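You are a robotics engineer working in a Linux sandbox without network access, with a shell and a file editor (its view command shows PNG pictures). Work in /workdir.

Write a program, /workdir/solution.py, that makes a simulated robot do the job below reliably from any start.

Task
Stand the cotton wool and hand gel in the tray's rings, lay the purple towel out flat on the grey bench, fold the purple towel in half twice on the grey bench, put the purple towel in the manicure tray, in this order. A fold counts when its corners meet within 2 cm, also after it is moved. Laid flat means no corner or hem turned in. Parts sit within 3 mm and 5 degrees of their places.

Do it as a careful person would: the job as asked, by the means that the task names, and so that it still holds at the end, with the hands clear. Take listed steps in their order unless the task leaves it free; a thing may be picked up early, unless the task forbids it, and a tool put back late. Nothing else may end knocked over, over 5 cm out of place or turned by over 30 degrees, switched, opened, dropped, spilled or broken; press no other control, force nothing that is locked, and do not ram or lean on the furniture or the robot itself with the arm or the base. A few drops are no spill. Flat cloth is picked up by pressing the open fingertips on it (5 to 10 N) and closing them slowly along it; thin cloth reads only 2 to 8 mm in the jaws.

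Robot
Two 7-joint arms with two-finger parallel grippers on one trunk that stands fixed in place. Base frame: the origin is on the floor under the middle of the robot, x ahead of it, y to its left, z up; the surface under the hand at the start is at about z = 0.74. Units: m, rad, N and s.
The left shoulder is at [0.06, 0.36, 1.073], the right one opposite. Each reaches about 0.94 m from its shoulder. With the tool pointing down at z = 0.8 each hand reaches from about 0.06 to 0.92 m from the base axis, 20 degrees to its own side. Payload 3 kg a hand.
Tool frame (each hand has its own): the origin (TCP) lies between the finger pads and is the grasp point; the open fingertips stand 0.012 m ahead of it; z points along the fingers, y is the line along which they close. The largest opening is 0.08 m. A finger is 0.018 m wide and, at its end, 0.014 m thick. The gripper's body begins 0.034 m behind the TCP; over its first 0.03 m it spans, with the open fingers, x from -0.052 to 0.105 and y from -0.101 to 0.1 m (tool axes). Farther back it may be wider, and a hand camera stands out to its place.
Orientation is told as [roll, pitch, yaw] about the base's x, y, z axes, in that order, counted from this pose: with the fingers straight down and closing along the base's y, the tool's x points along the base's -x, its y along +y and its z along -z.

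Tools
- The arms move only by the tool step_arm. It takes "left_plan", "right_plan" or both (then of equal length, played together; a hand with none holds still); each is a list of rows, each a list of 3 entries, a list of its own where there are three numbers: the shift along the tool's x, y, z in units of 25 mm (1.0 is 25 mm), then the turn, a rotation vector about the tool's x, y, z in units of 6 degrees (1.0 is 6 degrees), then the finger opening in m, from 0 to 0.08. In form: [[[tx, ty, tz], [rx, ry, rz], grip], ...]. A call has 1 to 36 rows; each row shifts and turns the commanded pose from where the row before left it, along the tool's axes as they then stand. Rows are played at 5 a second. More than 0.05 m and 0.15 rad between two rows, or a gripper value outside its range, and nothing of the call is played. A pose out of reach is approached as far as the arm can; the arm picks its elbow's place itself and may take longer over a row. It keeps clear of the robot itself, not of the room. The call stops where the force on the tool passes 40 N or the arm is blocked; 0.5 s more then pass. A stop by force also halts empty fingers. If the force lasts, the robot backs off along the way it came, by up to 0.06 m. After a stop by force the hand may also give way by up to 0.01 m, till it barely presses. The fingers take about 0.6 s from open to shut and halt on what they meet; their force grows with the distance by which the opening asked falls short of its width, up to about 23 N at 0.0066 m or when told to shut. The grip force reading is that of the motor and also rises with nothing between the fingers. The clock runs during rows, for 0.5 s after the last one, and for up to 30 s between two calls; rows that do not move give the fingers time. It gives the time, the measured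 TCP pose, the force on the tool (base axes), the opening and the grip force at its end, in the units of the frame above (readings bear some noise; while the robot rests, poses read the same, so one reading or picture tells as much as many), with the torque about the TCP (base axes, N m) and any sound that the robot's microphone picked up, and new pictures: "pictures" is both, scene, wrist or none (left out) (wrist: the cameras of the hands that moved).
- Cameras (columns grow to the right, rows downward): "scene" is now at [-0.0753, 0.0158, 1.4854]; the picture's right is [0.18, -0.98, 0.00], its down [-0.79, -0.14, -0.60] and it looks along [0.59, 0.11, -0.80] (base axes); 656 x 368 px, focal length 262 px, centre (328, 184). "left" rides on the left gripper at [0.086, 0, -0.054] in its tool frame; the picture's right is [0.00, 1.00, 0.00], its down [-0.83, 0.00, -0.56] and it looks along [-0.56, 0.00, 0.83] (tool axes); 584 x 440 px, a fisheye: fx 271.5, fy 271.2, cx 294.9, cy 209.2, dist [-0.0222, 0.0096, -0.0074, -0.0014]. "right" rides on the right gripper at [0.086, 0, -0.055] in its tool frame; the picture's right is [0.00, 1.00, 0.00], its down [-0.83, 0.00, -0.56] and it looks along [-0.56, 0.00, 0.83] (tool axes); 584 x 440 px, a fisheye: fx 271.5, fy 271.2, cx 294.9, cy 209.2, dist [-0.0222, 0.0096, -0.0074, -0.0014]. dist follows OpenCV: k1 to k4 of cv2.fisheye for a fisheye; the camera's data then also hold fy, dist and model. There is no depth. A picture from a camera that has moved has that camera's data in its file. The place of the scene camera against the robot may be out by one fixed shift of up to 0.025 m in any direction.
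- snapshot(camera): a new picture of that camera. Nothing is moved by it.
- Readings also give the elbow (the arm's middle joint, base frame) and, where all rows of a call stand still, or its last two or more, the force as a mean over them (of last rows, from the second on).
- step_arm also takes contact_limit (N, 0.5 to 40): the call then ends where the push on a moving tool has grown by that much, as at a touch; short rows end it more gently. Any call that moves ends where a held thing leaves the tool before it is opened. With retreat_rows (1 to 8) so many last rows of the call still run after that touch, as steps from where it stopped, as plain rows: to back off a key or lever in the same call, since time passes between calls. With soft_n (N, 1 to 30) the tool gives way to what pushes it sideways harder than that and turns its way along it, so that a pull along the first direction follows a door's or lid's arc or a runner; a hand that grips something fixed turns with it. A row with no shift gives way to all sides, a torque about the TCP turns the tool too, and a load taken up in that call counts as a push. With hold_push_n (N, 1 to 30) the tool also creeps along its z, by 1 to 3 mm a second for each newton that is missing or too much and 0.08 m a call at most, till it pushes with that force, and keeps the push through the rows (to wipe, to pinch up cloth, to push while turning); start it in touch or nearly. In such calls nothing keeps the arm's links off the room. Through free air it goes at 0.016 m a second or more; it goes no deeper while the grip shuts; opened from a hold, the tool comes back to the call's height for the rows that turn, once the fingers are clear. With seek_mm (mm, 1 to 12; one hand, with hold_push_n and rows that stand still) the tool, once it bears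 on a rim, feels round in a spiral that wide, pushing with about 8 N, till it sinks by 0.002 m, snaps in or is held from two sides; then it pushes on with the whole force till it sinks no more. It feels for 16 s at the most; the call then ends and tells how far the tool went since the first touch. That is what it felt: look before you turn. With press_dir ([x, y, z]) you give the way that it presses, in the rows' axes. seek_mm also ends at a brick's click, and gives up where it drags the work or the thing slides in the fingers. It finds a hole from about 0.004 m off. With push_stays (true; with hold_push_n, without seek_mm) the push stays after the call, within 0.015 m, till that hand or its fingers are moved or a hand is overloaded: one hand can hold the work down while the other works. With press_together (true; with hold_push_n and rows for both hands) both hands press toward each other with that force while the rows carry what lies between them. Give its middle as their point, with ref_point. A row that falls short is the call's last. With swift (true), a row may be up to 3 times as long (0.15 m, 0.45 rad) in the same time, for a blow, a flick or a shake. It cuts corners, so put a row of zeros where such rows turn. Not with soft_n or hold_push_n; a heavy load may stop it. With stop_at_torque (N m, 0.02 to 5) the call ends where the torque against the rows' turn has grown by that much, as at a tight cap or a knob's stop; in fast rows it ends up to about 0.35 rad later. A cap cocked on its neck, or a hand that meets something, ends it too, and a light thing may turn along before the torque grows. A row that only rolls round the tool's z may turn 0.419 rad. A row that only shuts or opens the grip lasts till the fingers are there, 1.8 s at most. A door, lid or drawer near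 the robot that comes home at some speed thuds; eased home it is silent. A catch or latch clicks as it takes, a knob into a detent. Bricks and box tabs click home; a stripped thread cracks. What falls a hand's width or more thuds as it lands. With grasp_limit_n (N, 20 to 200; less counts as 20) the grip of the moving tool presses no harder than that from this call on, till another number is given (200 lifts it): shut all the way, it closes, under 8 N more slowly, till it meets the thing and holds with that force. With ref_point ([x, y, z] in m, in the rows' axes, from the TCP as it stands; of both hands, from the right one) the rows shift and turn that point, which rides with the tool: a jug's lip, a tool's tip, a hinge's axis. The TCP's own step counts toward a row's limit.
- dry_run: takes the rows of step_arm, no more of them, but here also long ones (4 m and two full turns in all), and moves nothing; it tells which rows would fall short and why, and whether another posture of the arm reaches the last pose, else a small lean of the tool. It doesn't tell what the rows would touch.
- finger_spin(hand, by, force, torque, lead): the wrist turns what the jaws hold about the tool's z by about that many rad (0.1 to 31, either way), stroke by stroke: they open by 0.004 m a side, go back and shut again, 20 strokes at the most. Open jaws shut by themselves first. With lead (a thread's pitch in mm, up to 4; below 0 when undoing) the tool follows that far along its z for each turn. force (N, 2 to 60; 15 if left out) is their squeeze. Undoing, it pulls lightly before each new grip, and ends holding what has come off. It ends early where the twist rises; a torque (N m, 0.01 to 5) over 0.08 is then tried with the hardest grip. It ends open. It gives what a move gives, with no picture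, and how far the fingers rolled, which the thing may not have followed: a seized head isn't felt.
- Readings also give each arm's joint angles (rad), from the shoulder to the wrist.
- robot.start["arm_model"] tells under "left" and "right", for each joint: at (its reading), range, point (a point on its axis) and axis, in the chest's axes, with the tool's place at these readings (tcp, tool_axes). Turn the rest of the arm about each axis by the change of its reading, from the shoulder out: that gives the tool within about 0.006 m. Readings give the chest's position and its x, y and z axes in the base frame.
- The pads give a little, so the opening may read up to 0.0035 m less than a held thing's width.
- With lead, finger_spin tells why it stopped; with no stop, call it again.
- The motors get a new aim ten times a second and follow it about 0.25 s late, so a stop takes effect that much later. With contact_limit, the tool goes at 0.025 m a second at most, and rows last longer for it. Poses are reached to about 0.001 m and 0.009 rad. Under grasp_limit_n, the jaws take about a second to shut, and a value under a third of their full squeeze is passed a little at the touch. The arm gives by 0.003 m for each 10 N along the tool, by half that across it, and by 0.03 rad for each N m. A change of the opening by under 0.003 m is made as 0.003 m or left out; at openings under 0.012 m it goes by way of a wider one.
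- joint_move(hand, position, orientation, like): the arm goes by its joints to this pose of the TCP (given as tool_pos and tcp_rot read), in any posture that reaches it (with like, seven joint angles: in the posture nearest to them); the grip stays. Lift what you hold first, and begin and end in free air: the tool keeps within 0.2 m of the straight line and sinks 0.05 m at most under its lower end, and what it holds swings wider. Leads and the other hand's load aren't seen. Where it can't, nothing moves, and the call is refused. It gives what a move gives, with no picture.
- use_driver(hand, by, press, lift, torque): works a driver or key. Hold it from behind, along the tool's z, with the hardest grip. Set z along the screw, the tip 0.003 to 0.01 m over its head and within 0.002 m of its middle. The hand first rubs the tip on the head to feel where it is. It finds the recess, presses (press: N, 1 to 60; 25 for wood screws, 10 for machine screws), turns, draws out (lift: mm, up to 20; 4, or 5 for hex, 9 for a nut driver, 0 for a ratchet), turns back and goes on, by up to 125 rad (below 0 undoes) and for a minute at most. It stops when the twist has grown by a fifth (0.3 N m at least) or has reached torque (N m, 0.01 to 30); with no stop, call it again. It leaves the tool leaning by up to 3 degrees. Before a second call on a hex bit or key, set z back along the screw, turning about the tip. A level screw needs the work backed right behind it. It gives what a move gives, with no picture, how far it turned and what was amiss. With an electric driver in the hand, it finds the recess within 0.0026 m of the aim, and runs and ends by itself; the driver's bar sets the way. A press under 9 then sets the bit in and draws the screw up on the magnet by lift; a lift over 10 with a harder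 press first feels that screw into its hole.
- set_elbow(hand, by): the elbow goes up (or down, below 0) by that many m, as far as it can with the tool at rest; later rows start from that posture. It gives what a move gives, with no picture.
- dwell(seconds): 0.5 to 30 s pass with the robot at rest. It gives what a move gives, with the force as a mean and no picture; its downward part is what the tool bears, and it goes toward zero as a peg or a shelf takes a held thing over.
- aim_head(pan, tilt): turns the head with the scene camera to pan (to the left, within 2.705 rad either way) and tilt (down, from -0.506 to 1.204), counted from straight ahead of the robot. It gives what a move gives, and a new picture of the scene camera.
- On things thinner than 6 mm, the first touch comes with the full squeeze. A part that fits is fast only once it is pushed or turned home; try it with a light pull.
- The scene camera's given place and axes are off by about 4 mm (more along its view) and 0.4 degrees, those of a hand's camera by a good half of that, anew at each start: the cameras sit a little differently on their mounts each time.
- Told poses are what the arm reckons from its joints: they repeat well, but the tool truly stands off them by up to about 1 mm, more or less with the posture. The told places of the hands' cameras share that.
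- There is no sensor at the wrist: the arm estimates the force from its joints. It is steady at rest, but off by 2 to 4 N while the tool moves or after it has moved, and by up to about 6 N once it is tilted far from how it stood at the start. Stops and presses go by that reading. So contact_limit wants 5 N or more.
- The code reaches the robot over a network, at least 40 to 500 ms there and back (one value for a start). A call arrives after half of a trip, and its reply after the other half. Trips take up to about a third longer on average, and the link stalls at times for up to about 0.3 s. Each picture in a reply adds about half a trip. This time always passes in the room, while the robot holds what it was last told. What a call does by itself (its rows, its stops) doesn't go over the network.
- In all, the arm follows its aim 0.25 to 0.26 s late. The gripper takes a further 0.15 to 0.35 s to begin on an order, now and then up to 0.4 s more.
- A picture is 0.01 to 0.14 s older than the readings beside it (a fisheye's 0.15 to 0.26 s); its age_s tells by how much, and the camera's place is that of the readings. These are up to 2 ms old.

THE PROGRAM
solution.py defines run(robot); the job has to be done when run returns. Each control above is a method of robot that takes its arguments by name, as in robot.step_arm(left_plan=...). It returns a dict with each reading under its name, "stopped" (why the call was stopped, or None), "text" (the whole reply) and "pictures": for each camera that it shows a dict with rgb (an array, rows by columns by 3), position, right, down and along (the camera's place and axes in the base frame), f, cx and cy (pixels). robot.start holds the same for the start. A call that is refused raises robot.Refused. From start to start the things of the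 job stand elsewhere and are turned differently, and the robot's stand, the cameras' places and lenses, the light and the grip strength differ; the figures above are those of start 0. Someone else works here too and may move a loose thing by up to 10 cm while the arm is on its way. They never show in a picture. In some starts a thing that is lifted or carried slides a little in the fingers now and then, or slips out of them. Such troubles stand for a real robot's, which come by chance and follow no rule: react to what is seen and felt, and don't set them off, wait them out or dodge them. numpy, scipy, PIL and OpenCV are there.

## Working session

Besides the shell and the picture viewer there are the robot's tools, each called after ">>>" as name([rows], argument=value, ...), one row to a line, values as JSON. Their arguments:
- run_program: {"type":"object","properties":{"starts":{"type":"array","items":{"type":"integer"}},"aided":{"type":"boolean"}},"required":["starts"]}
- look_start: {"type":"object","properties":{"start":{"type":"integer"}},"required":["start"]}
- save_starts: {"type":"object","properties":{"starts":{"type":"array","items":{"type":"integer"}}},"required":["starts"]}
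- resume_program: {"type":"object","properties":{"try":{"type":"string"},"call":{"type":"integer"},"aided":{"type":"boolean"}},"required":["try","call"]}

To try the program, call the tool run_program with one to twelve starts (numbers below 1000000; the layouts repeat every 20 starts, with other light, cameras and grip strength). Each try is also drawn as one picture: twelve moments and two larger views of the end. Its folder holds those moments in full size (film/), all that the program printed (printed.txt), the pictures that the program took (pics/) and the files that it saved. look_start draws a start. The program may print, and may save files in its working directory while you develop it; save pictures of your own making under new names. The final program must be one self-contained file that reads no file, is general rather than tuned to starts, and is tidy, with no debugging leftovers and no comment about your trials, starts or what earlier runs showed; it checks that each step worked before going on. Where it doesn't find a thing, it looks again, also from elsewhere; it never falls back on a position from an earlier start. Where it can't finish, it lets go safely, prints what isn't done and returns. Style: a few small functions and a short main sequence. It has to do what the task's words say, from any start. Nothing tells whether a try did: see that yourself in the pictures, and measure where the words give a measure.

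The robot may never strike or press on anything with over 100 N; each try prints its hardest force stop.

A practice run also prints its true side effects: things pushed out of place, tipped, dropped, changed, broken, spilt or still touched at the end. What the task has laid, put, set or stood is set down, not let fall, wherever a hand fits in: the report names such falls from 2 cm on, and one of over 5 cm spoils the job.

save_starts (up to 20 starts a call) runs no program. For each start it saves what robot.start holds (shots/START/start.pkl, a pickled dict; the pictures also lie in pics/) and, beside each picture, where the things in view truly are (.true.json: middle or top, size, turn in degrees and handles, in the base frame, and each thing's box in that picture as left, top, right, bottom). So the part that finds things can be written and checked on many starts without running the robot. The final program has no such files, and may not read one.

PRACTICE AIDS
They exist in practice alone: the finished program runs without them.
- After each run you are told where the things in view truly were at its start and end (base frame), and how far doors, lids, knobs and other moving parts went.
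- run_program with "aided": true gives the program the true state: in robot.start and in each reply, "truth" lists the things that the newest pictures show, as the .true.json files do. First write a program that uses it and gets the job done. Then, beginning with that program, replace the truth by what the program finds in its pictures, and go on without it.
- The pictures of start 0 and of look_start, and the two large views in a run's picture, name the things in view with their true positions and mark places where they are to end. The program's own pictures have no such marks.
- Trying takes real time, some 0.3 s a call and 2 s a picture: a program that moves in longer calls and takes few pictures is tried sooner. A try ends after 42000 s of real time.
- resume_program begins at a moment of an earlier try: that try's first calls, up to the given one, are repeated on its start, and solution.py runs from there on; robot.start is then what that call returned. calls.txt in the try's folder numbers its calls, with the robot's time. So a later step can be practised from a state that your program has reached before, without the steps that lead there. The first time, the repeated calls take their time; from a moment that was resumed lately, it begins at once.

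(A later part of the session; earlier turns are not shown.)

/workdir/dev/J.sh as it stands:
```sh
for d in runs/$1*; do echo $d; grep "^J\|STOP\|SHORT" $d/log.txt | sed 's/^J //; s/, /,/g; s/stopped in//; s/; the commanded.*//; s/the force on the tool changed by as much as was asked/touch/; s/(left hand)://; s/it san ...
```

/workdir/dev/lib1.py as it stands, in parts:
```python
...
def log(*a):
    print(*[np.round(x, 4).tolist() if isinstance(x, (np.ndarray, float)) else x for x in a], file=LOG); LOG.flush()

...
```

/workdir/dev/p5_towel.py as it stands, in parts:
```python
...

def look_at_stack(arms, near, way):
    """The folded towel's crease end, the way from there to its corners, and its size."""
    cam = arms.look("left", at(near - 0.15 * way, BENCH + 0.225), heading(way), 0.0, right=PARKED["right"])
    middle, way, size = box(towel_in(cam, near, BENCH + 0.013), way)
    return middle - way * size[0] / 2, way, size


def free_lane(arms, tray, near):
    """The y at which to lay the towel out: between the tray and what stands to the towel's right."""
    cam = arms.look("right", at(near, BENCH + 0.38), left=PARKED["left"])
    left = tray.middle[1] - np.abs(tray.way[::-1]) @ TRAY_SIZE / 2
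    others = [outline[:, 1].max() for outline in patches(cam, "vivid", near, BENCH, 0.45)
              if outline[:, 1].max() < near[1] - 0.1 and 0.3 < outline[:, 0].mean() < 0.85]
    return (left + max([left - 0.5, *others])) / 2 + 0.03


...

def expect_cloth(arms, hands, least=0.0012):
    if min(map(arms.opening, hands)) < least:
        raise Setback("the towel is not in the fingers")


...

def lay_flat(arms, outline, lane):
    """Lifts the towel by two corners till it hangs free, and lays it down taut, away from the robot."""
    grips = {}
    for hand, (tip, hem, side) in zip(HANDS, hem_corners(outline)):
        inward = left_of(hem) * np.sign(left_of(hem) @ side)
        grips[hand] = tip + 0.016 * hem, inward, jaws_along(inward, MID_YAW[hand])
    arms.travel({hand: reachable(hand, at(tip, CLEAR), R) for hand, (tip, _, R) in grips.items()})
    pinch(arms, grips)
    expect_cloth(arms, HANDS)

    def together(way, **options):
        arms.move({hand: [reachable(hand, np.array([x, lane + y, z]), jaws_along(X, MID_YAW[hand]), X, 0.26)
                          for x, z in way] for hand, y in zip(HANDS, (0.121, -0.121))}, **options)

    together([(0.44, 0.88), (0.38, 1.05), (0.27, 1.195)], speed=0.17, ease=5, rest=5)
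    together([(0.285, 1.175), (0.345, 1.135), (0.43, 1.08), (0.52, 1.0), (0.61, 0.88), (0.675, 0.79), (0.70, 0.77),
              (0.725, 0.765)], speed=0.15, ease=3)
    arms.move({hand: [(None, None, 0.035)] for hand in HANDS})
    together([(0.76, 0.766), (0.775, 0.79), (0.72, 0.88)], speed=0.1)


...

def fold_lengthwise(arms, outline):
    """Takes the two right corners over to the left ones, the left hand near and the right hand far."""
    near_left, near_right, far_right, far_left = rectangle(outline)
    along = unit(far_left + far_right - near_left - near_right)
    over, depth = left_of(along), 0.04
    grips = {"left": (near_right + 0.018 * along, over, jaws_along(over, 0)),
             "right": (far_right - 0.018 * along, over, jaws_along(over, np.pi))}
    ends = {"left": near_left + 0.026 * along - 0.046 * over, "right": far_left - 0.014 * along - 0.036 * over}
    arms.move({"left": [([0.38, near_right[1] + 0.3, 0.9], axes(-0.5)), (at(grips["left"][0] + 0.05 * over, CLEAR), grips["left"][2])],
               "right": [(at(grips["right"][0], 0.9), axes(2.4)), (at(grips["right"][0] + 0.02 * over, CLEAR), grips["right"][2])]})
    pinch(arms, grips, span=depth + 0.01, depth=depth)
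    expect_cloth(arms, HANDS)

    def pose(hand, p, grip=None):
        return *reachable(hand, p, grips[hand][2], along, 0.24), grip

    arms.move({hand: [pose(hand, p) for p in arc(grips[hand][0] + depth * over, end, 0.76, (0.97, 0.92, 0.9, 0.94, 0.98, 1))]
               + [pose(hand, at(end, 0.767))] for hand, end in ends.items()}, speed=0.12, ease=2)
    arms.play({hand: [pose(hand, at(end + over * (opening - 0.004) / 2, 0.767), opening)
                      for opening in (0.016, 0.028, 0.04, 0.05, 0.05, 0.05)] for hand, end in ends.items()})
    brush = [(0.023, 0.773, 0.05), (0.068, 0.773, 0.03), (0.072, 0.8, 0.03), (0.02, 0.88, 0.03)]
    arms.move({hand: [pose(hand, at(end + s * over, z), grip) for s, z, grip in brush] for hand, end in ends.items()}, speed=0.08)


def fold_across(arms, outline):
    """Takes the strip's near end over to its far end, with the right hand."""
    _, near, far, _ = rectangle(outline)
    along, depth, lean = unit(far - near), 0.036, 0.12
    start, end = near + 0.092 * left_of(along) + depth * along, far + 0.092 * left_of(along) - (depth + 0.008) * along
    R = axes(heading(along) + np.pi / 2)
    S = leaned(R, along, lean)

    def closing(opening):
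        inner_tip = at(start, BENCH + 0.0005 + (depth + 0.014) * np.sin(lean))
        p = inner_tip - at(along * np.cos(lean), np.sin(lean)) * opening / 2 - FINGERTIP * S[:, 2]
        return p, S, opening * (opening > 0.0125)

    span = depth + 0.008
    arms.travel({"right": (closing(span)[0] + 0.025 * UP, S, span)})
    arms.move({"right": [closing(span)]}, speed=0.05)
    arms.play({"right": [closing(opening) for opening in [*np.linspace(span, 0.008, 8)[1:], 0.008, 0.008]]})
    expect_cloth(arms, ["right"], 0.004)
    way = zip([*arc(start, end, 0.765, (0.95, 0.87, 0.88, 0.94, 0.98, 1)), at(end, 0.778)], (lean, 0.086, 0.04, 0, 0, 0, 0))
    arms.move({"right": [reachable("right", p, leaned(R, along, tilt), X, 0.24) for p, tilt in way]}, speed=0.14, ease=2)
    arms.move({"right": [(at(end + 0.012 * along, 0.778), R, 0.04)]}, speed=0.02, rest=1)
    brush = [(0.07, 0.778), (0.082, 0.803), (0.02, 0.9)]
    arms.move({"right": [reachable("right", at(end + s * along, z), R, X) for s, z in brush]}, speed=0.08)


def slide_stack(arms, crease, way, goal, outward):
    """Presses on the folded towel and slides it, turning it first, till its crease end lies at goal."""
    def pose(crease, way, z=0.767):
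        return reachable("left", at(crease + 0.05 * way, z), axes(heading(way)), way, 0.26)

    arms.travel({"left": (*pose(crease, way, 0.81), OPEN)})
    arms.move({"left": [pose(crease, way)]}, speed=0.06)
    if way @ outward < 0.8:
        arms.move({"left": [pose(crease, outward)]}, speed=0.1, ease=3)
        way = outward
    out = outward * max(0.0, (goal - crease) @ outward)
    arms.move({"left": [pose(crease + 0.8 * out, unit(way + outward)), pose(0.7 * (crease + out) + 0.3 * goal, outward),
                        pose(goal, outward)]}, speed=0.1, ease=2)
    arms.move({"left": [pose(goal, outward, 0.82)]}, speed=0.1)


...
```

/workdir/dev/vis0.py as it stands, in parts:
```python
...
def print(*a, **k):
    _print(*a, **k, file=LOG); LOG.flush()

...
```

>>> run_program(starts=[160,162,166,177,164,165,171,174,168,161,173,179], aided=true)

```text
start 160: the program ran to its end; ended at 211 s after 88 calls; force stops 1, the hardest at 44 N; side effects: none; picture: runs/023_start160/film.png
truly, at the start (base frame, m): manicure tray middle [0.489, 0.246, 0.75], turned -5.0 degrees; cotton wool jar middle [0.528, 0.495, 0.774], turned -118.0 degrees; hand gel bottle middle [0.429, 0.487, 0.784], turned -101.0 degrees; purple towel middle [0.497, -0.038, 0.761], its own corners [[0.565, -0.018, 0.743], [0.523, 0.059, 0.743], [0.428, 0.069, 0.744], [0.375, -0.159, 0.754]], 31% lying open; grey bench top [0.647, -0.31, 0.74], turned 90.0 degrees; manicure tray top [0.532, 0.242, 0.744], turned 175.0 degrees; yellow powder jar middle [0.611, -0.39, 0.761], turned -90.0 degrees; black powder jar middle [0.546, -0.39, 0.761], turned -90.0 degrees; green lacquer bottle middle [0.676, -0.39, 0.774], turned -90.0 degrees; red lacquer bottle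 middle [0.741, -0.39, 0.774], turned -90.0 degrees; beige powder jar middle [0.611, -0.455, 0.761], turned -90.0 degrees; purple powder jar middle [0.546, -0.455, 0.761], turned -90.0 degrees; orange lacquer bottle middle [0.676, -0.455, 0.774], turned -90.0 degrees; blue lacquer bottle middle [0.741, -0.455, 0.774], turned -90.0 degrees
truly, at the end (base frame, m): manicure tray middle [0.489, 0.246, 0.75], turned -5.0 degrees; cotton wool jar middle [0.393, 0.314, 0.778], turned -117.0 degrees; hand gel bottle middle [0.383, 0.194, 0.788], turned -101.0 degrees; purple towel middle [0.531, 0.24, 0.758], its own corners [[0.581, 0.14, 0.761], [0.581, 0.158, 0.769], [0.567, 0.097, 0.747], [0.584, 0.136, 0.757]], 27% lying open; grey bench top [0.647, -0.31, 0.74], turned 90.0 degrees; manicure tray top [0.532, 0.242, 0.744], turned 175.0 degrees; purple powder jar middle [0.546, -0.455, 0.761], turned -90.0 degrees; black powder jar middle [0.546, -0.39, 0.761], turned -90.0 degrees; beige powder jar middle [0.611, -0.455, 0.761], turned -90.0 degrees; stepped side middle [0.639, -0.519, 0.801], turned -90.0 degrees; yellow powder jar middle [0.611, -0.39, 0.761], turned -90.0 degrees; stepped side middle [0.639, -0.571, 0.801], turned -90.0 degrees; slotted block middle [0.639, -0.545, 0.748], turned -90.0 degrees; orange lacquer bottle middle [0.676, -0.455, 0.774], turned -90.0 degrees; silver glitter pot middle [0.551, -0.665, 0.753], turned -90.0 degrees; green lacquer bottle middle [0.676, -0.39, 0.774], turned -90.0 degrees

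start 162: the program ran to its end; ended at 284 s after 103 calls; force stops 0; side effects: none; picture: runs/023_start162/film.png
truly, at the start (base frame, m): manicure tray middle [0.559, 0.149, 0.75], turned -6.0 degrees; cotton wool jar middle [0.524, 0.376, 0.774], turned -89.0 degrees; hand gel bottle middle [0.403, 0.398, 0.784], turned -96.0 degrees; purple towel middle [0.475, -0.217, 0.762], its own corners [[0.537, -0.193, 0.743], [0.488, -0.113, 0.743], [0.378, -0.127, 0.752], [0.401, -0.388, 0.753]], 33% lying open; grey bench top [0.647, -0.41, 0.74], turned 90.0 degrees; manicure tray top [0.602, 0.144, 0.744], turned 174.0 degrees; black powder jar middle [0.546, -0.49, 0.761], turned -90.0 degrees; yellow powder jar middle [0.611, -0.49, 0.761], turned -90.0 degrees; green lacquer bottle middle [0.676, -0.49, 0.774], turned -90.0 degrees; purple powder jar middle [0.546, -0.555, 0.761], turned -90.0 degrees; beige powder jar middle [0.611, -0.555, 0.761], turned -90.0 degrees; red lacquer bottle middle [0.741, -0.49, 0.774], turned -90.0 degrees; orange lacquer bottle middle [0.676, -0.555, 0.774], turned -90.0 degrees; stepped side middle [0.639, -0.619, 0.801], turned -90.0 degrees; blue lacquer bottle middle [0.741, -0.555, 0.774], turned -90.0 degrees; slotted block middle [0.639, -0.645, 0.748], turned -90.0 degrees
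truly, at the end (base frame, m): manicure tray middle [0.559, 0.149, 0.75], turned -6.0 degrees; cotton wool jar middle [0.466, 0.22, 0.778], turned -90.0 degrees; hand gel bottle middle [0.454, 0.101, 0.788], turned -103.0 degrees; purple towel middle [0.598, 0.159, 0.757], its own corners [[0.644, 0.047, 0.764], [0.647, 0.061, 0.769], [0.643, 0.04, 0.747], [0.644, 0.04, 0.76]], 26% lying open; grey bench top [0.647, -0.41, 0.74], turned 90.0 degrees; manicure tray top [0.602, 0.145, 0.744], turned 174.0 degrees; black powder jar middle [0.546, -0.49, 0.761], turned -90.0 degrees; purple powder jar middle [0.546, -0.555, 0.761], turned -90.0 degrees; yellow powder jar middle [0.611, -0.49, 0.761], turned -90.0 degrees; beige powder jar middle [0.611, -0.555, 0.761], turned -90.0 degrees; green lacquer bottle middle [0.676, -0.49, 0.774], turned -90.0 degrees; stepped side middle [0.639, -0.619, 0.801], turned -90.0 degrees; orange lacquer bottle middle [0.676, -0.555, 0.774], turned -90.0 degrees; stepped side middle [0.639, -0.671, 0.801], turned -90.0 degrees; slotted block middle [0.639, -0.645, 0.748], turned -90.0 degrees; red lacquer bottle middle [0.741, -0.49, 0.774], turned -90.0 degrees

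start 166: the program ran to its end; ended at 201 s after 76 calls; force stops 0; side effects: none; picture: runs/023_start166/film.png
truly, at the start (base frame, m): manicure tray middle [0.557, 0.162, 0.75], turned -89.0 degrees; cotton wool jar middle [0.534, 0.401, 0.774], turned -88.0 degrees; hand gel bottle middle [0.409, 0.373, 0.784], turned -86.0 degrees; purple towel middle [0.527, -0.268, 0.761], its own corners [[0.584, -0.23, 0.743], [0.516, -0.168, 0.743], [0.412, -0.191, 0.761], [0.474, -0.444, 0.753]], 33% lying open; grey bench top [0.647, -0.41, 0.74], turned 90.0 degrees; manicure tray top [0.557, 0.119, 0.744], turned 91.0 degrees; black powder jar middle [0.546, -0.49, 0.761], turned -90.0 degrees; yellow powder jar middle [0.611, -0.49, 0.761], turned -90.0 degrees; purple powder jar middle [0.546, -0.555, 0.761], turned -90.0 degrees; green lacquer bottle middle [0.676, -0.49, 0.774], turned -90.0 degrees; beige powder jar middle [0.611, -0.555, 0.761], turned -90.0 degrees; orange lacquer bottle middle [0.676, -0.555, 0.774], turned -90.0 degrees; red lacquer bottle middle [0.741, -0.49, 0.774], turned -90.0 degrees
truly, at the end (base frame, m): manicure tray middle [0.557, 0.162, 0.75], turned -89.0 degrees; cotton wool jar middle [0.615, 0.264, 0.778], turned -88.0 degrees; hand gel bottle middle [0.496, 0.261, 0.788], turned -86.0 degrees; purple towel middle [0.548, 0.123, 0.757], its own corners [[0.653, 0.197, 0.759], [0.637, 0.192, 0.768], [0.65, 0.187, 0.747], [0.652, 0.189, 0.753]], 26% lying open; grey bench top [0.647, -0.41, 0.74], turned 90.0 degrees; manicure tray top [0.558, 0.119, 0.744], turned 91.0 degrees; black powder jar middle [0.546, -0.49, 0.761], turned -90.0 degrees; purple powder jar middle [0.546, -0.555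, 0.761], turned -90.0 degrees; yellow powder jar middle [0.611, -0.49, 0.761], turned -90.0 degrees; beige powder jar middle [0.611, -0.555, 0.761], turned -90.0 degrees; green lacquer bottle middle [0.676, -0.49, 0.774], turned -90.0 degrees; stepped side middle [0.639, -0.619, 0.801], turned -90.0 degrees; orange lacquer bottle middle [0.676, -0.555, 0.774], turned -90.0 degrees; stepped side middle [0.639, -0.671, 0.801], turned -90.0 degrees; slotted block middle [0.639, -0.645, 0.748], turned -90.0 degrees; red lacquer bottle middle [0.741, -0.49, 0.774], turned -90.0 degrees

start 177: the program ran to its end; ended at 362 s after 145 calls; force stops 0; side effects: none; picture: runs/023_start177/film.png
truly, at the start (base frame, m): manicure tray middle [0.476, 0.2, 0.75], turned 90.0 degrees; cotton wool jar middle [0.506, 0.421, 0.774], turned -83.0 degrees; hand gel bottle middle [0.409, 0.426, 0.784], turned -74.0 degrees; purple towel middle [0.472, -0.139, 0.763], its own corners [[0.535, -0.122, 0.743], [0.491, -0.036, 0.743], [0.377, -0.043, 0.744], [0.372, -0.295, 0.753]], 34% lying open; grey bench top [0.647, -0.36, 0.74], turned 90.0 degrees; manicure tray top [0.477, 0.244, 0.744], turned -90.0 degrees; green lacquer bottle middle [0.676, -0.44, 0.774], turned -90.0 degrees; yellow powder jar middle [0.611, -0.44, 0.761], turned -90.0 degrees; red lacquer bottle middle [0.741, -0.44, 0.774], turned -90.0 degrees; black powder jar middle [0.546, -0.44, 0.761], turned -90.0 degrees; orange lacquer bottle middle [0.676, -0.505, 0.774], turned -90.0 degrees; beige powder jar middle [0.611, -0.505, 0.761], turned -90.0 degrees; blue lacquer bottle middle [0.741, -0.505, 0.774], turned -90.0 degrees; purple powder jar middle [0.546, -0.505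, 0.761], turned -90.0 degrees; stepped side middle [0.639, -0.569, 0.801], turned -90.0 degrees
truly, at the end (base frame, m): manicure tray middle [0.477, 0.201, 0.75], turned 90.0 degrees; cotton wool jar middle [0.416, 0.103, 0.778], turned -83.0 degrees; hand gel bottle middle [0.537, 0.102, 0.788], turned -74.0 degrees; purple towel middle [0.461, 0.245, 0.757], its own corners [[0.574, 0.301, 0.763], [0.545, 0.311, 0.769], [0.571, 0.305, 0.747], [0.571, 0.307, 0.759]], 26% lying open; grey bench top [0.647, -0.36, 0.74], turned 90.0 degrees; manicure tray top [0.477, 0.245, 0.744], turned -90.0 degrees; purple powder jar middle [0.546, -0.505, 0.761], turned -90.0 degrees; black powder jar middle [0.546, -0.44, 0.761], turned -90.0 degrees; beige powder jar middle [0.611, -0.505, 0.761], turned -90.0 degrees; yellow powder jar middle [0.611, -0.44, 0.761], turned -90.0 degrees; stepped side middle [0.639, -0.569, 0.801], turned -90.0 degrees; orange lacquer bottle middle [0.676, -0.505, 0.774], turned -90.0 degrees; green lacquer bottle middle [0.676, -0.44, 0.774], turned -90.0 degrees; stepped side middle [0.639, -0.621, 0.801], turned -90.0 degrees; slotted block middle [0.639, -0.595, 0.748], turned -90.0 degrees; silver glitter pot middle [0.551, -0.715, 0.753], turned -90.0 degrees
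Not done: put the towel in the tray (the towel could not be drawn into the tray)

start 164: the program ran to its end; ended at 144 s after 48 calls; force stops 0; side effects: none; picture: runs/023_start164/film.png
truly, at the start (base frame, m): manicure tray middle [0.477, 0.251, 0.75], turned -93.0 degrees; cotton wool jar middle [0.539, 0.506, 0.774], turned -76.0 degrees; hand gel bottle middle [0.425, 0.469, 0.784], turned -102.0 degrees; purple towel middle [0.506, -0.052, 0.761], its own corners [[0.56, -0.017, 0.743], [0.492, 0.046, 0.743], [0.395, 0.027, 0.748], [0.457, -0.232, 0.75]], 33% lying open; grey bench top [0.647, -0.31, 0.74], turned 90.0 degrees; manicure tray top [0.475, 0.208, 0.744], turned 87.0 degrees; yellow powder jar middle [0.611, -0.39, 0.761], turned -90.0 degrees; green lacquer bottle middle [0.676, -0.39, 0.774], turned -90.0 degrees; black powder jar middle [0.546, -0.39, 0.761], turned -90.0 degrees; red lacquer bottle middle [0.741, -0.39, 0.774], turned -90.0 degrees; beige powder jar middle [0.611, -0.455, 0.761], turned -90.0 degrees; orange lacquer bottle middle [0.676, -0.455, 0.774], turned -90.0 degrees; purple powder jar middle [0.546, -0.455, 0.761], turned -90.0 degrees; blue lacquer bottle middle [0.741, -0.455, 0.774], turned -90.0 degrees; stepped side middle [0.639, -0.519, 0.801], turned -90.0 degrees
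truly, at the end (base frame, m): manicure tray middle [0.477, 0.251, 0.75], turned -93.0 degrees; cotton wool jar middle [0.539, 0.506, 0.774], turned -76.0 degrees; hand gel bottle middle [0.425, 0.469, 0.784], turned -102.0 degrees; purple towel middle [0.506, -0.052, 0.761], its own corners [[0.56, -0.017, 0.743], [0.492, 0.046, 0.743], [0.395, 0.027, 0.748], [0.457, -0.232, 0.75]], 33% lying open; grey bench top [0.647, -0.31, 0.74], turned 90.0 degrees; manicure tray top [0.475, 0.208, 0.744], turned 87.0 degrees; purple powder jar middle [0.546, -0.455, 0.761], turned -90.0 degrees; black powder jar middle [0.546, -0.39, 0.761], turned -90.0 degrees; beige powder jar middle [0.611, -0.455, 0.761], turned -90.0 degrees; stepped side middle [0.639, -0.519, 0.801], turned -90.0 degrees; yellow powder jar middle [0.611, -0.39, 0.761], turned -90.0 degrees; stepped side middle [0.639, -0.571, 0.801], turned -90.0 degrees; slotted block middle [0.639, -0.545, 0.748], turned -90.0 degrees; orange lacquer bottle middle [0.676, -0.455, 0.774], turned -90.0 degrees; silver glitter pot middle [0.551, -0.665, 0.753], turned -90.0 degrees; green lacquer bottle middle [0.676, -0.39, 0.774], turned -90.0 degrees
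Not done: stand the cotton wool in its ring; stand the hand gel in its ring; lay out and fold the towel; put the towel in the tray (the cotton wool has been moved)

start 165: the program ran to its end; ended at 335 s after 113 calls; force stops 0; side effects: none; picture: runs/023_start165/film.png
truly, at the start (base frame, m): manicure tray middle [0.454, 0.253, 0.75], turned -174.0 degrees; cotton wool jar middle [0.509, 0.51, 0.774], turned -90.0 degrees; hand gel bottle middle [0.419, 0.483, 0.784], turned -100.0 degrees; purple towel middle [0.456, -0.128, 0.76], its own corners [[0.514, -0.091, 0.743], [0.459, -0.02, 0.743], [0.356, -0.043, 0.744], [0.396, -0.303, 0.752]], 34% lying open; grey bench top [0.647, -0.31, 0.74], turned 90.0 degrees; manicure tray top [0.41, 0.248, 0.744], turned 6.0 degrees; yellow powder jar middle [0.611, -0.39, 0.761], turned -90.0 degrees; black powder jar middle [0.546, -0.39, 0.761], turned -90.0 degrees; green lacquer bottle middle [0.676, -0.39, 0.774], turned -90.0 degrees; red lacquer bottle middle [0.741, -0.39, 0.774], turned -90.0 degrees; beige powder jar middle [0.611, -0.455, 0.761], turned -90.0 degrees; purple powder jar middle [0.546, -0.455, 0.761], turned -90.0 degrees; orange lacquer bottle middle [0.676, -0.455, 0.774], turned -90.0 degrees; blue lacquer bottle middle [0.741, -0.455, 0.774], turned -90.0 degrees
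truly, at the end (base frame, m): manicure tray middle [0.456, 0.257, 0.75], turned -173.0 degrees; cotton wool jar middle [0.562, 0.21, 0.778], turned -84.0 degrees; hand gel bottle middle [0.548, 0.33, 0.788], turned -100.0 degrees; purple towel middle [0.414, 0.264, 0.756], its own corners [[0.49, 0.165, 0.762], [0.487, 0.178, 0.768], [0.495, 0.169, 0.747], [0.496, 0.169, 0.76]], 26% lying open; grey bench top [0.647, -0.31, 0.74], turned 90.0 degrees; manicure tray top [0.413, 0.252, 0.744], turned 7.0 degrees; purple powder jar middle [0.546, -0.455, 0.761], turned -90.0 degrees; black powder jar middle [0.546, -0.39, 0.761], turned -90.0 degrees; beige powder jar middle [0.611, -0.455, 0.761], turned -90.0 degrees; stepped side middle [0.639, -0.519, 0.801], turned -90.0 degrees; yellow powder jar middle [0.611, -0.39, 0.761], turned -90.0 degrees; stepped side middle [0.639, -0.571, 0.801], turned -90.0 degrees; slotted block middle [0.639, -0.545, 0.748], turned -90.0 degrees; orange lacquer bottle middle [0.676, -0.455, 0.774], turned -90.0 degrees; silver glitter pot middle [0.551, -0.665, 0.753], turned -90.0 degrees; green lacquer bottle middle [0.676, -0.39, 0.774], turned -90.0 degrees

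start 171: the program ran to its end; ended at 299 s after 125 calls; force stops 0; side effects: none; picture: runs/023_start171/film.png
truly, at the start (base frame, m): manicure tray middle [0.438, 0.243, 0.75], turned -88.0 degrees; cotton wool jar middle [0.527, 0.471, 0.774], turned -106.0 degrees; hand gel bottle middle [0.409, 0.493, 0.784], turned -85.0 degrees; purple towel middle [0.459, -0.07, 0.764], its own corners [[0.51, -0.03, 0.743], [0.436, 0.026, 0.743], [0.338, -0.01, 0.744], [0.409, -0.241, 0.754]], 32% lying open; grey bench top [0.647, -0.31, 0.74], turned 90.0 degrees; manicure tray top [0.439, 0.2, 0.744], turned 92.0 degrees; yellow powder jar middle [0.611, -0.39, 0.761], turned -90.0 degrees; green lacquer bottle middle [0.676, -0.39, 0.774], turned -90.0 degrees; black powder jar middle [0.546, -0.39, 0.761], turned -90.0 degrees; red lacquer bottle middle [0.741, -0.39, 0.774], turned -90.0 degrees; beige powder jar middle [0.611, -0.455, 0.761], turned -90.0 degrees; orange lacquer bottle middle [0.676, -0.455, 0.774], turned -90.0 degrees; purple powder jar middle [0.546, -0.455, 0.761], turned -90.0 degrees; blue lacquer bottle middle [0.741, -0.455, 0.774], turned -90.0 degrees; stepped side middle [0.639, -0.519, 0.801], turned -90.0 degrees; stepped side middle [0.639, -0.571, 0.801], turned -90.0 degrees
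truly, at the end (base frame, m): manicure tray middle [0.438, 0.243, 0.75], turned -88.0 degrees; cotton wool jar middle [0.494, 0.344, 0.778], turned -106.0 degrees; hand gel bottle middle [0.376, 0.341, 0.788], turned -84.0 degrees; purple towel middle [0.426, 0.199, 0.757], its own corners [[0.531, 0.269, 0.76], [0.518, 0.26, 0.769], [0.524, 0.271, 0.747], [0.529, 0.268, 0.754]], 25% lying open; grey bench top [0.647, -0.31, 0.74], turned 90.0 degrees; manicure tray top [0.439, 0.2, 0.744], turned 92.0 degrees; purple powder jar middle [0.546, -0.455, 0.761], turned -90.0 degrees; black powder jar middle [0.546, -0.39, 0.761], turned -90.0 degrees; beige powder jar middle [0.611, -0.455, 0.761], turned -90.0 degrees; stepped side middle [0.639, -0.519, 0.801], turned -90.0 degrees; yellow powder jar middle [0.611, -0.39, 0.761], turned -90.0 degrees; stepped side middle [0.639, -0.571, 0.801], turned -90.0 degrees; slotted block middle [0.639, -0.545, 0.748], turned -90.0 degrees; orange lacquer bottle middle [0.676, -0.455, 0.774], turned -90.0 degrees; silver glitter pot middle [0.551, -0.665, 0.753], turned -90.0 degrees; green lacquer bottle middle [0.676, -0.39, 0.774], turned -90.0 degrees

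start 174: the program ran to its end; ended at 158 s after 71 calls; force stops 0; side effects: none; picture: runs/023_start174/film.png
truly, at the start (base frame, m): manicure tray middle [0.492, 0.364, 0.75], turned -87.0 degrees; cotton wool jar middle [0.521, 0.597, 0.774], turned -116.0 degrees; hand gel bottle middle [0.422, 0.596, 0.784], turned -74.0 degrees; purple towel middle [0.518, 0.023, 0.762], its own corners [[0.58, 0.05, 0.743], [0.525, 0.125, 0.743], [0.426, 0.116, 0.744], [0.433, -0.142, 0.753]], 35% lying open; grey bench top [0.647, -0.21, 0.74], turned 90.0 degrees; manicure tray top [0.494, 0.321, 0.744], turned 93.0 degrees; yellow powder jar middle [0.611, -0.29, 0.761], turned -90.0 degrees; green lacquer bottle middle [0.676, -0.29, 0.774], turned -90.0 degrees; black powder jar middle [0.546, -0.29, 0.761], turned -90.0 degrees; red lacquer bottle middle [0.741, -0.29, 0.774], turned -90.0 degrees; beige powder jar middle [0.611, -0.355, 0.761], turned -90.0 degrees; orange lacquer bottle middle [0.676, -0.355, 0.774], turned -90.0 degrees; purple powder jar middle [0.546, -0.355, 0.761], turned -90.0 degrees
truly, at the end (base frame, m): manicure tray middle [0.492, 0.364, 0.75], turned -87.0 degrees; cotton wool jar middle [0.545, 0.468, 0.778], turned -116.0 degrees; hand gel bottle middle [0.425, 0.461, 0.788], turned -68.0 degrees; purple towel middle [0.542, 0.065, 0.746], its own corners [[0.328, 0.123, 0.748], [0.322, 0.118, 0.744], [0.756, 0.135, 0.743], [0.761, 0.131, 0.76]], 52% lying open; grey bench top [0.647, -0.21, 0.74], turned 90.0 degrees; manicure tray top [0.494, 0.321, 0.744], turned 93.0 degrees; yellow powder jar middle [0.611, -0.29, 0.761], turned -90.0 degrees; green lacquer bottle middle [0.676, -0.29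, 0.774], turned -90.0 degrees
Not done: lay out and fold the towel; put the towel in the tray (a pose is out of reach)

start 168: the program ran to its end; ended at 251 s after 100 calls; force stops 0; side effects: none; picture: runs/023_start168/film.png
truly, at the start (base frame, m): manicure tray middle [0.497, 0.242, 0.75], turned -81.0 degrees; cotton wool jar middle [0.497, 0.507, 0.774], turned -90.0 degrees; hand gel bottle middle [0.431, 0.454, 0.784], turned -81.0 degrees; purple towel middle [0.455, -0.073, 0.763], its own corners [[0.521, -0.055, 0.743], [0.478, 0.027, 0.743], [0.355, 0.022, 0.745], [0.354, -0.227, 0.753]], 34% lying open; grey bench top [0.647, -0.31, 0.74], turned 90.0 degrees; manicure tray top [0.504, 0.199, 0.744], turned 99.0 degrees; green lacquer bottle middle [0.676, -0.39, 0.774], turned -90.0 degrees; red lacquer bottle middle [0.741, -0.39, 0.774], turned -90.0 degrees; yellow powder jar middle [0.611, -0.39, 0.761], turned -90.0 degrees; black powder jar middle [0.546, -0.39, 0.761], turned -90.0 degrees; orange lacquer bottle middle [0.676, -0.455, 0.774], turned -90.0 degrees; blue lacquer bottle middle [0.741, -0.455, 0.774], turned -90.0 degrees; beige powder jar middle [0.611, -0.455, 0.761], turned -90.0 degrees; purple powder jar middle [0.546, -0.455, 0.761], turned -90.0 degrees; stepped side middle [0.639, -0.519, 0.801], turned -90.0 degrees; rack nut middle [0.771, -0.52, 0.746], turned -90.0 degrees
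truly, at the end (base frame, m): manicure tray middle [0.497, 0.242, 0.75], turned -81.0 degrees; cotton wool jar middle [0.54, 0.351, 0.778], turned -92.0 degrees; hand gel bottle middle [0.423, 0.332, 0.788], turned -81.0 degrees; purple towel middle [0.498, 0.199, 0.759], its own corners [[0.588, 0.271, 0.762], [0.572, 0.267, 0.766], [0.62, 0.268, 0.747], [0.591, 0.271, 0.757]], 25% lying open; grey bench top [0.647, -0.31, 0.74], turned 90.0 degrees; manicure tray top [0.504, 0.199, 0.744], turned 99.0 degrees; purple powder jar middle [0.546, -0.455, 0.761], turned -90.0 degrees; black powder jar middle [0.546, -0.39, 0.761], turned -90.0 degrees; beige powder jar middle [0.611, -0.455, 0.761], turned -90.0 degrees; stepped side middle [0.639, -0.519, 0.801], turned -90.0 degrees; yellow powder jar middle [0.611, -0.39, 0.761], turned -90.0 degrees; stepped side middle [0.639, -0.571, 0.801], turned -90.0 degrees; slotted block middle [0.639, -0.545, 0.748], turned -90.0 degrees; orange lacquer bottle middle [0.676, -0.455, 0.774], turned -90.0 degrees; silver glitter pot middle [0.551, -0.665, 0.753], turned -90.0 degrees; green lacquer bottle middle [0.676, -0.39, 0.774], turned -90.0 degrees

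start 161: the program ran to its end; ended at 140 s after 48 calls; force stops 0; side effects: none; picture: runs/023_start161/film.png
truly, at the start (base frame, m): manicure tray middle [0.558, 0.271, 0.75], turned -90.0 degrees; cotton wool jar middle [0.533, 0.51, 0.774], turned -100.0 degrees; hand gel bottle middle [0.43, 0.478, 0.784], turned -106.0 degrees; purple towel middle [0.51, -0.134, 0.76], its own corners [[0.564, -0.098, 0.743], [0.498, -0.03, 0.743], [0.402, -0.053, 0.745], [0.455, -0.313, 0.753]], 35% lying open; grey bench top [0.647, -0.31, 0.74], turned 90.0 degrees; manicure tray top [0.559, 0.228, 0.744], turned 90.0 degrees; yellow powder jar middle [0.611, -0.39, 0.761], turned -90.0 degrees; green lacquer bottle middle [0.676, -0.39, 0.774], turned -90.0 degrees; black powder jar middle [0.546, -0.39, 0.761], turned -90.0 degrees; red lacquer bottle middle [0.741, -0.39, 0.774], turned -90.0 degrees; beige powder jar middle [0.611, -0.455, 0.761], turned -90.0 degrees; orange lacquer bottle middle [0.676, -0.455, 0.774], turned -90.0 degrees; purple powder jar middle [0.546, -0.455, 0.761], turned -90.0 degrees; blue lacquer bottle middle [0.741, -0.455, 0.774], turned -90.0 degrees; stepped side middle [0.639, -0.519, 0.801], turned -90.0 degrees; stepped side middle [0.639, -0.571, 0.801], turned -90.0 degrees
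truly, at the end (base frame, m): manicure tray middle [0.558, 0.271, 0.75], turned -90.0 degrees; cotton wool jar middle [0.533, 0.51, 0.774], turned -100.0 degrees; hand gel bottle middle [0.43, 0.478, 0.784], turned -106.0 degrees; purple towel middle [0.51, -0.134, 0.76], its own corners [[0.564, -0.098, 0.743], [0.498, -0.03, 0.743], [0.402, -0.053, 0.745], [0.455, -0.313, 0.753]], 35% lying open; grey bench top [0.647, -0.31, 0.74], turned 90.0 degrees; manicure tray top [0.559, 0.228, 0.744], turned 90.0 degrees; purple powder jar middle [0.546, -0.455, 0.761], turned -90.0 degrees; black powder jar middle [0.546, -0.39, 0.761], turned -90.0 degrees; beige powder jar middle [0.611, -0.455, 0.761], turned -90.0 degrees; stepped side middle [0.639, -0.519, 0.801], turned -90.0 degrees; yellow powder jar middle [0.611, -0.39, 0.761], turned -90.0 degrees; stepped side middle [0.639, -0.571, 0.801], turned -90.0 degrees; slotted block middle [0.639, -0.545, 0.748], turned -90.0 degrees; orange lacquer bottle middle [0.676, -0.455, 0.774], turned -90.0 degrees; silver glitter pot middle [0.551, -0.665, 0.753], turned -90.0 degrees; green lacquer bottle middle [0.676, -0.39, 0.774], turned -90.0 degrees
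Not done: stand the cotton wool in its ring; stand the hand gel in its ring; lay out and fold the towel; put the towel in the tray (the cotton wool has been moved)

start 173: the program ran to its end; ended at 206 s after 86 calls; force stops 0; side effects: none; picture: runs/023_start173/film.png
truly, at the start (base frame, m): manicure tray middle [0.433, 0.148, 0.75], turned -92.0 degrees; cotton wool jar middle [0.544, 0.399, 0.774], turned -103.0 degrees; hand gel bottle middle [0.41, 0.385, 0.784], turned -84.0 degrees; purple towel middle [0.547, -0.261, 0.76], its own corners [[0.598, -0.215, 0.743], [0.527, -0.156, 0.743], [0.436, -0.192, 0.76], [0.517, -0.443, 0.753]], 33% lying open; grey bench top [0.647, -0.41, 0.74], turned 90.0 degrees; manicure tray top [0.432, 0.104, 0.744], turned 88.0 degrees; black powder jar middle [0.546, -0.49, 0.761], turned -90.0 degrees; yellow powder jar middle [0.611, -0.49, 0.761], turned -90.0 degrees; green lacquer bottle middle [0.676, -0.49, 0.774], turned -90.0 degrees; purple powder jar middle [0.546, -0.555, 0.761], turned -90.0 degrees; beige powder jar middle [0.611, -0.555, 0.761], turned -90.0 degrees; red lacquer bottle middle [0.741, -0.49, 0.774], turned -90.0 degrees; orange lacquer bottle middle [0.676, -0.555, 0.774], turned -90.0 degrees; stepped side middle [0.639, -0.619, 0.801], turned -90.0 degrees; blue lacquer bottle middle [0.741, -0.555, 0.774], turned -90.0 degrees; stepped side middle [0.639, -0.671, 0.801], turned -90.0 degrees
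truly, at the end (base frame, m): manicure tray middle [0.433, 0.148, 0.75], turned -92.0 degrees; cotton wool jar middle [0.495, 0.245, 0.778], turned -103.0 degrees; hand gel bottle middle [0.376, 0.249, 0.788], turned -84.0 degrees; purple towel middle [0.414, 0.107, 0.757], its own corners [[0.515, 0.173, 0.759], [0.503, 0.167, 0.767], [0.526, 0.164, 0.747], [0.527, 0.165, 0.757]], 26% lying open; grey bench top [0.647, -0.41, 0.74], turned 90.0 degrees; manicure tray top [0.432, 0.104, 0.744], turned 88.0 degrees; black powder jar middle [0.546, -0.49, 0.761], turned -90.0 degrees; purple powder jar middle [0.546, -0.555, 0.761], turned -90.0 degrees; yellow powder jar middle [0.611, -0.49, 0.761], turned -90.0 degrees; beige powder jar middle [0.611, -0.555, 0.761], turned -90.0 degrees; green lacquer bottle middle [0.676, -0.49, 0.774], turned -90.0 degrees; stepped side middle [0.639, -0.619, 0.801], turned -90.0 degrees; orange lacquer bottle middle [0.676, -0.555, 0.774], turned -90.0 degrees; stepped side middle [0.639, -0.671, 0.801], turned -90.0 degrees; slotted block middle [0.639, -0.645, 0.748], turned -90.0 degrees; red lacquer bottle middle [0.741, -0.49, 0.774], turned -90.0 degrees

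start 179: the program ran to its end; ended at 197 s after 76 calls; force stops 0; side effects: none; picture: runs/023_start179/film.png
truly, at the start (base frame, m): manicure tray middle [0.481, 0.247, 0.75], turned -81.0 degrees; cotton wool jar middle [0.516, 0.472, 0.774], turned -99.0 degrees; hand gel bottle middle [0.404, 0.452, 0.784], turned -84.0 degrees; purple towel middle [0.507, -0.15, 0.762], its own corners [[0.567, -0.121, 0.743], [0.514, -0.049, 0.743], [0.406, -0.062, 0.745], [0.43, -0.32, 0.752]], 35% lying open; grey bench top [0.647, -0.31, 0.74], turned 90.0 degrees; manicure tray top [0.487, 0.204, 0.744], turned 99.0 degrees; green lacquer bottle middle [0.676, -0.39, 0.774], turned -90.0 degrees; yellow powder jar middle [0.611, -0.39, 0.761], turned -90.0 degrees; red lacquer bottle middle [0.741, -0.39, 0.774], turned -90.0 degrees; black powder jar middle [0.546, -0.39, 0.761], turned -90.0 degrees; orange lacquer bottle middle [0.676, -0.455, 0.774], turned -90.0 degrees; beige powder jar middle [0.611, -0.455, 0.761], turned -90.0 degrees; blue lacquer bottle middle [0.741, -0.455, 0.774], turned -90.0 degrees; purple powder jar middle [0.546, -0.455, 0.761], turned -90.0 degrees; stepped side middle [0.639, -0.519, 0.801], turned -90.0 degrees; stepped side middle [0.639, -0.571, 0.801], turned -90.0 degrees
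truly, at the end (base frame, m): manicure tray middle [0.481, 0.248, 0.75], turned -81.0 degrees; cotton wool jar middle [0.524, 0.356, 0.778], turned -99.0 degrees; hand gel bottle middle [0.407, 0.338, 0.788], turned -84.0 degrees; purple towel middle [0.485, 0.205, 0.758], its own corners [[0.571, 0.283, 0.759], [0.561, 0.273, 0.769], [0.609, 0.271, 0.747], [0.576, 0.276, 0.754]], 26% lying open; grey bench top [0.647, -0.31, 0.74], turned 90.0 degrees; manicure tray top [0.487, 0.205, 0.744], turned 99.0 degrees; purple powder jar middle [0.546, -0.455, 0.761], turned -90.0 degrees; black powder jar middle [0.546, -0.39, 0.761], turned -90.0 degrees; beige powder jar middle [0.611, -0.455, 0.761], turned -90.0 degrees; stepped side middle [0.639, -0.519, 0.801], turned -90.0 degrees; yellow powder jar middle [0.611, -0.39, 0.761], turned -90.0 degrees; stepped side middle [0.639, -0.571, 0.801], turned -90.0 degrees; slotted block middle [0.639, -0.545, 0.748], turned -90.0 degrees; orange lacquer bottle middle [0.676, -0.455, 0.774], turned -90.0 degrees; silver glitter pot middle [0.551, -0.665, 0.753], turned -90.0 degrees; green lacquer bottle middle [0.676, -0.39, 0.774], turned -90.0 degrees
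```

```bash
cd /workdir; cat > dev/L.py <<'E'
# compact log view: L.py run part(things|towel|all) [starts]
import sys,glob,re
run,part=sys.argv[1:3]
for d in sorted(glob.glob(f'/workdir/runs/{run}_*')):
    if sys.argv[3:] and d.split('start')[1] not in sys.argv[3:]: continue
    L=[l.strip() for l in open(d+'/log.txt')]; k=next((i for i,l in enumerate(L) if 'free_lane' in l),len(L))
    L={'things':L[:k],'towel':L[k:],'all':L}[part]; out=[]
    for l in L:
        if 'changed by as much' in l: l='touch'
        l=re.sub(r'^(\d+) \d+s ',r'\1 ',l)
        for a,b in (('fold_lengthwise','F1'),('fold_across','F2'),('lay_flat','FLAT'),('look_at_stack','stk'),('slide_stack','SLIDE'),('draw_in','DRAW'),('expect_cloth ',''),('lies_as ','as '),('SETBACK','SB'),('the cotton wool','jar'),('the hand gel','gel'),(' t0',''),('it sank and bears again, or is held from two sides','sank'),('True','T'),('False','F')): l=l.replace(a,b)
        l=re.sub(r' d01 \d+ d23 \d+ d03 \d+ d12 \d+','',l)
        if re.match(r'\d+ FLAT open',l): l=l.split(' MAX')[0]
        elif re.match(r'\d+ F1 open',l):
            r=[list(map(int,x.split())) for x in l.split('rel ')[1].split(',')]; l=l.split(' open')[0]+' '+re.search(r'top \d+',l).group()+' near %d %d far %d %d'%(*r[0],r[2][0]-r[1][0],r[2][1]-r[1][1])
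        else: l=re.sub(r'open [\d.]+ ','',re.sub(r'\| -?\d+ -?\d+ rel ','',l))
        if ' as ' in l and '-v' not in part and 'size 2' in l: l=l.split(' blunt')[0]
        if not out or out[-1]!=l: out.append(l[:170])
    print(d[-8:],' | '.join(out))
E
python3 dev/L.py 023 things | cut -c1-900
```

```text
start160 6 take o 51.8 yaw -140 | 13 carry n 7 slid 1 | touch | 15 seat at 0 0 3 | 17 stand cot(393 314 778) han(429 487 784) man(489 246 750) | 23 take o 32.4 yaw 40 | 33 carry n 10 slid 0 | touch | 35 seat at -1 0 4 | 37 stand cot(393 314 778) han(383 194 788) man(489 246 750)
start161 4 take SB jar has been moved | 6 let_go cot(533 510 774) han(430 478 784) man(558 271 750) | 10 take SB jar has been moved | 12 let_go cot(533 510 774) han(430 478 784) man(558 271 750) | 16 take SB jar has been moved | 18 let_go cot(533 510 774) han(430 478 784) man(558 271 750) | 22 take SB jar has been moved | 24 let_go cot(533 510 774) han(430 478 784) man(558 271 750) | 28 take SB jar has been moved | 30 let_go cot(533 510 774) han(430 478 784) man(558 271 750) | 34 take SB jar has been moved | 36 let_go cot(533 510 774) han(430 478 784) man(558 271 750) | 40 take SB jar has been moved | 42 let_go cot(533 510 774) han(430 478 784) man(558 271 750) | 46 take SB jar has been moved | 48 let_go cot(533 510 774) han(430 478 784) man(558 271 750) | 48 stand SB jar has been moved | 48 let_go cot(533 510 774) han(430 478 784) man(558 271 750) | END 139s cot(533 510 774) han(430 478
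start162 6 take o 51.9 yaw -140 | 12 carry n 6 slid 0 | touch | 14 seat at 0 0 3 | 16 stand cot(465 220 778) han(403 398 784) man(559 149 750) | 22 take o 31.6 yaw 40 | STOP 25 carry the held thing left the tool | 25 carry SB stopped in row 3 (left hand): the held thing left the tool; the comman | touch | 28 let_go cot(465 220 778) han(398 356 784) man(559 149 750) | 34 take o 31.6 yaw 40 | 43 carry n 9 slid 0 | 45 seat at 0 0 2 | 47 stand cot(466 220 778) han(454 101 788) man(559 149 750)
start164 4 take SB jar has been moved | 6 let_go cot(539 506 774) han(425 469 784) man(477 251 750) | 10 take SB jar has been moved | 12 let_go cot(539 506 774) han(425 469 784) man(477 251 750) | 16 take SB jar has been moved | 18 let_go cot(539 506 774) han(425 469 784) man(477 251 750) | 22 take SB jar has been moved | 24 let_go cot(539 506 774) han(425 469 784) man(477 251 750) | 28 take SB jar has been moved | 30 let_go cot(539 506 774) han(425 469 784) man(477 251 750) | 34 take SB jar has been moved | 36 let_go cot(539 506 774) han(425 469 784) man(477 251 750) | 40 take SB jar has been moved | 42 let_go cot(539 506 774) han(425 469 784) man(477 251 750) | 46 take SB jar has been moved | 48 let_go cot(539 506 774) han(425 469 784) man(477 251 750) | 48 stand SB jar has been moved | 48 let_go cot(539 506 774) han(425 469 784) man(477 251 750) | END 143s cot(539 506 774) han(425 469
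start165 4 take SB jar has been moved | 6 let_go cot(509 510 774) han(419 483 784) man(454 253 750) | 10 take SB jar has been moved | 12 let_go cot(509 510 774) han(419 483 784) man(454 253 750) | 16 take SB jar has been moved | 18 let_go cot(509 510 774) han(419 483 784) man(454 253 750) | 24 take o 51.7 yaw -130 | 33 carry n 9 slid 7 | touch | STOP 35 seat sank | 35 seat SB the ring's hole was not found | touch | 38 let_go cot(562 210 778) han(419 483 784) man(456 257 750) | 40 stand cot(562 210 778) han(419 483 784) man(456 257 750) | 46 take o 31.2 yaw -40 | 53 carry n 7 slid -1 | 55 seat at 0 0 4 | 58 stand cot(562 210 778) han(548 330 788) man(456 257 750)
start166 6 take o 51.4 yaw 10 | 12 carry n 6 slid -1 | 14 seat at 0 0 3 | 16 stand cot(615 264 778) han(409 373 784) man(557 162 750) | 22 take o 31.8 yaw 0 | 27 carry n 5 slid -1 | 29 seat at 0 0 4 | 31 stand cot(615 264 778) han(496 261 788) man(557 162 750)
start168 4 take SB jar has been moved | 6 let_go cot(497 507 774) han(431 454 784) man(497 242 750) | 10 take SB jar has been moved | 12 let_go cot(497 507 774) han(431 454 784) man(497 242 750) | 16 take SB jar has been moved | 18 let_go cot(497 507 774) han(431 454 784) man(497 242 750) | 22 take SB jar has been moved | 24 let_go cot(497 507 774) han(431 454 784) man(497 242 750) | 30 take o 51.5 yaw -120 | 36 carry n 6 slid 1 | 38 seat at 0 0 2 | 40 stand cot(540 351 778) han(431 454 784) man(497 242 750) | 46 take o 32.0 yaw 0 | 51 carry n 5 slid 0 | touch | 53 seat at 0 0 3 | 55 stand cot(540 351 778) han(423 332 788) man(497 242 750)
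start171 6 take o 51.8 yaw -140 | 11 carry n 5 slid 1 | 13 seat at 0 -1 2 | 15 stand cot(494 344 778) han(409 493 784) man(438 243 750) | 21 take o 31.9 yaw -0 | 26 carry n 5 slid -1 | touch | 28 seat at 1 0 4 | 31 let_go cot(494 344 778) han(376 341 788) man(438 243 750) | 34 let_go cot(494 344 778) han(376 341 788) man(438 243 750) | 37 let_go cot(494 344 778) han(376 341 788) man(438 243 750) | 41 let_go cot(494 344 778) han(376 341 788) man(438 243 750) | 45 stand cot(494 344 778) han(376 341 788) man(438 243 750)
start173 6 take o 51.9 yaw -0 | 12 carry n 6 slid 0 | touch | 14 seat at 0 0 3 | 16 stand cot(495 245 778) han(410 385 784) man(433 148 750) | 22 take o 32.1 yaw 0 | 27 carry n 5 slid 0 | 29 seat at 0 0 5 | 31 stand cot(495 245 778) han(376 249 788) man(433 148 750)
start174 6 take o 51.7 yaw -140 | 11 carry n 5 slid 0 | 13 seat at 0 0 3 | 15 stand cot(545 468 778) han(422 596 784) man(492 364 750) | 21 take o 30.6 yaw 0 | 22 carry SB gel slipped | touch | 25 let_go cot(545 468 778) han(422 594 784) man(492 364 750) | 31 take o 30.1 yaw -0 | STOP 32 carry the held thing left the tool | 32 carry SB stopped in row 3 (left hand): the held thing left the tool; the comman | touch | 35 let_go cot(545 468 778) han(421 594 784) man(492 364 750) | 41 take o 30.1 yaw 0 | 46 carry n 5 slid 0 | touch | 48 seat at 0 0 4 | 50 stand cot(545 468 778) han(425 461 788) man(492 364 750)
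start177 6 take o 51.8 yaw -150 | 16 carry n 10 slid 1 | 18 seat at 0 1 3 | 21 stand cot(416 102 778) han(409 426 784) man(476 201 750) | 28 take o 31.3 yaw -130 | 38 carry n 10 slid 0 | 40 seat at 1 0 4 | 43 stand cot(416 103 778) han(537 102 788) man(477 201 750)
start179 6 take o 51.8 yaw -130 | 10 carry n 4 slid 1 | touch | 12 seat at 0 1 4 | 14 stand cot(524 356 778) han(404 452 784) man(481 248 750) | 20 take o 32.2 yaw -0 | 24 carry n 4 slid -1 | touch | 26 seat at 1 1 7 | 29 let_go cot(524 356 778) han(407 338 788) man(481 248 750) | 31 stand cot(524 356 778) han(407 338 788) man(481 248 750)
```

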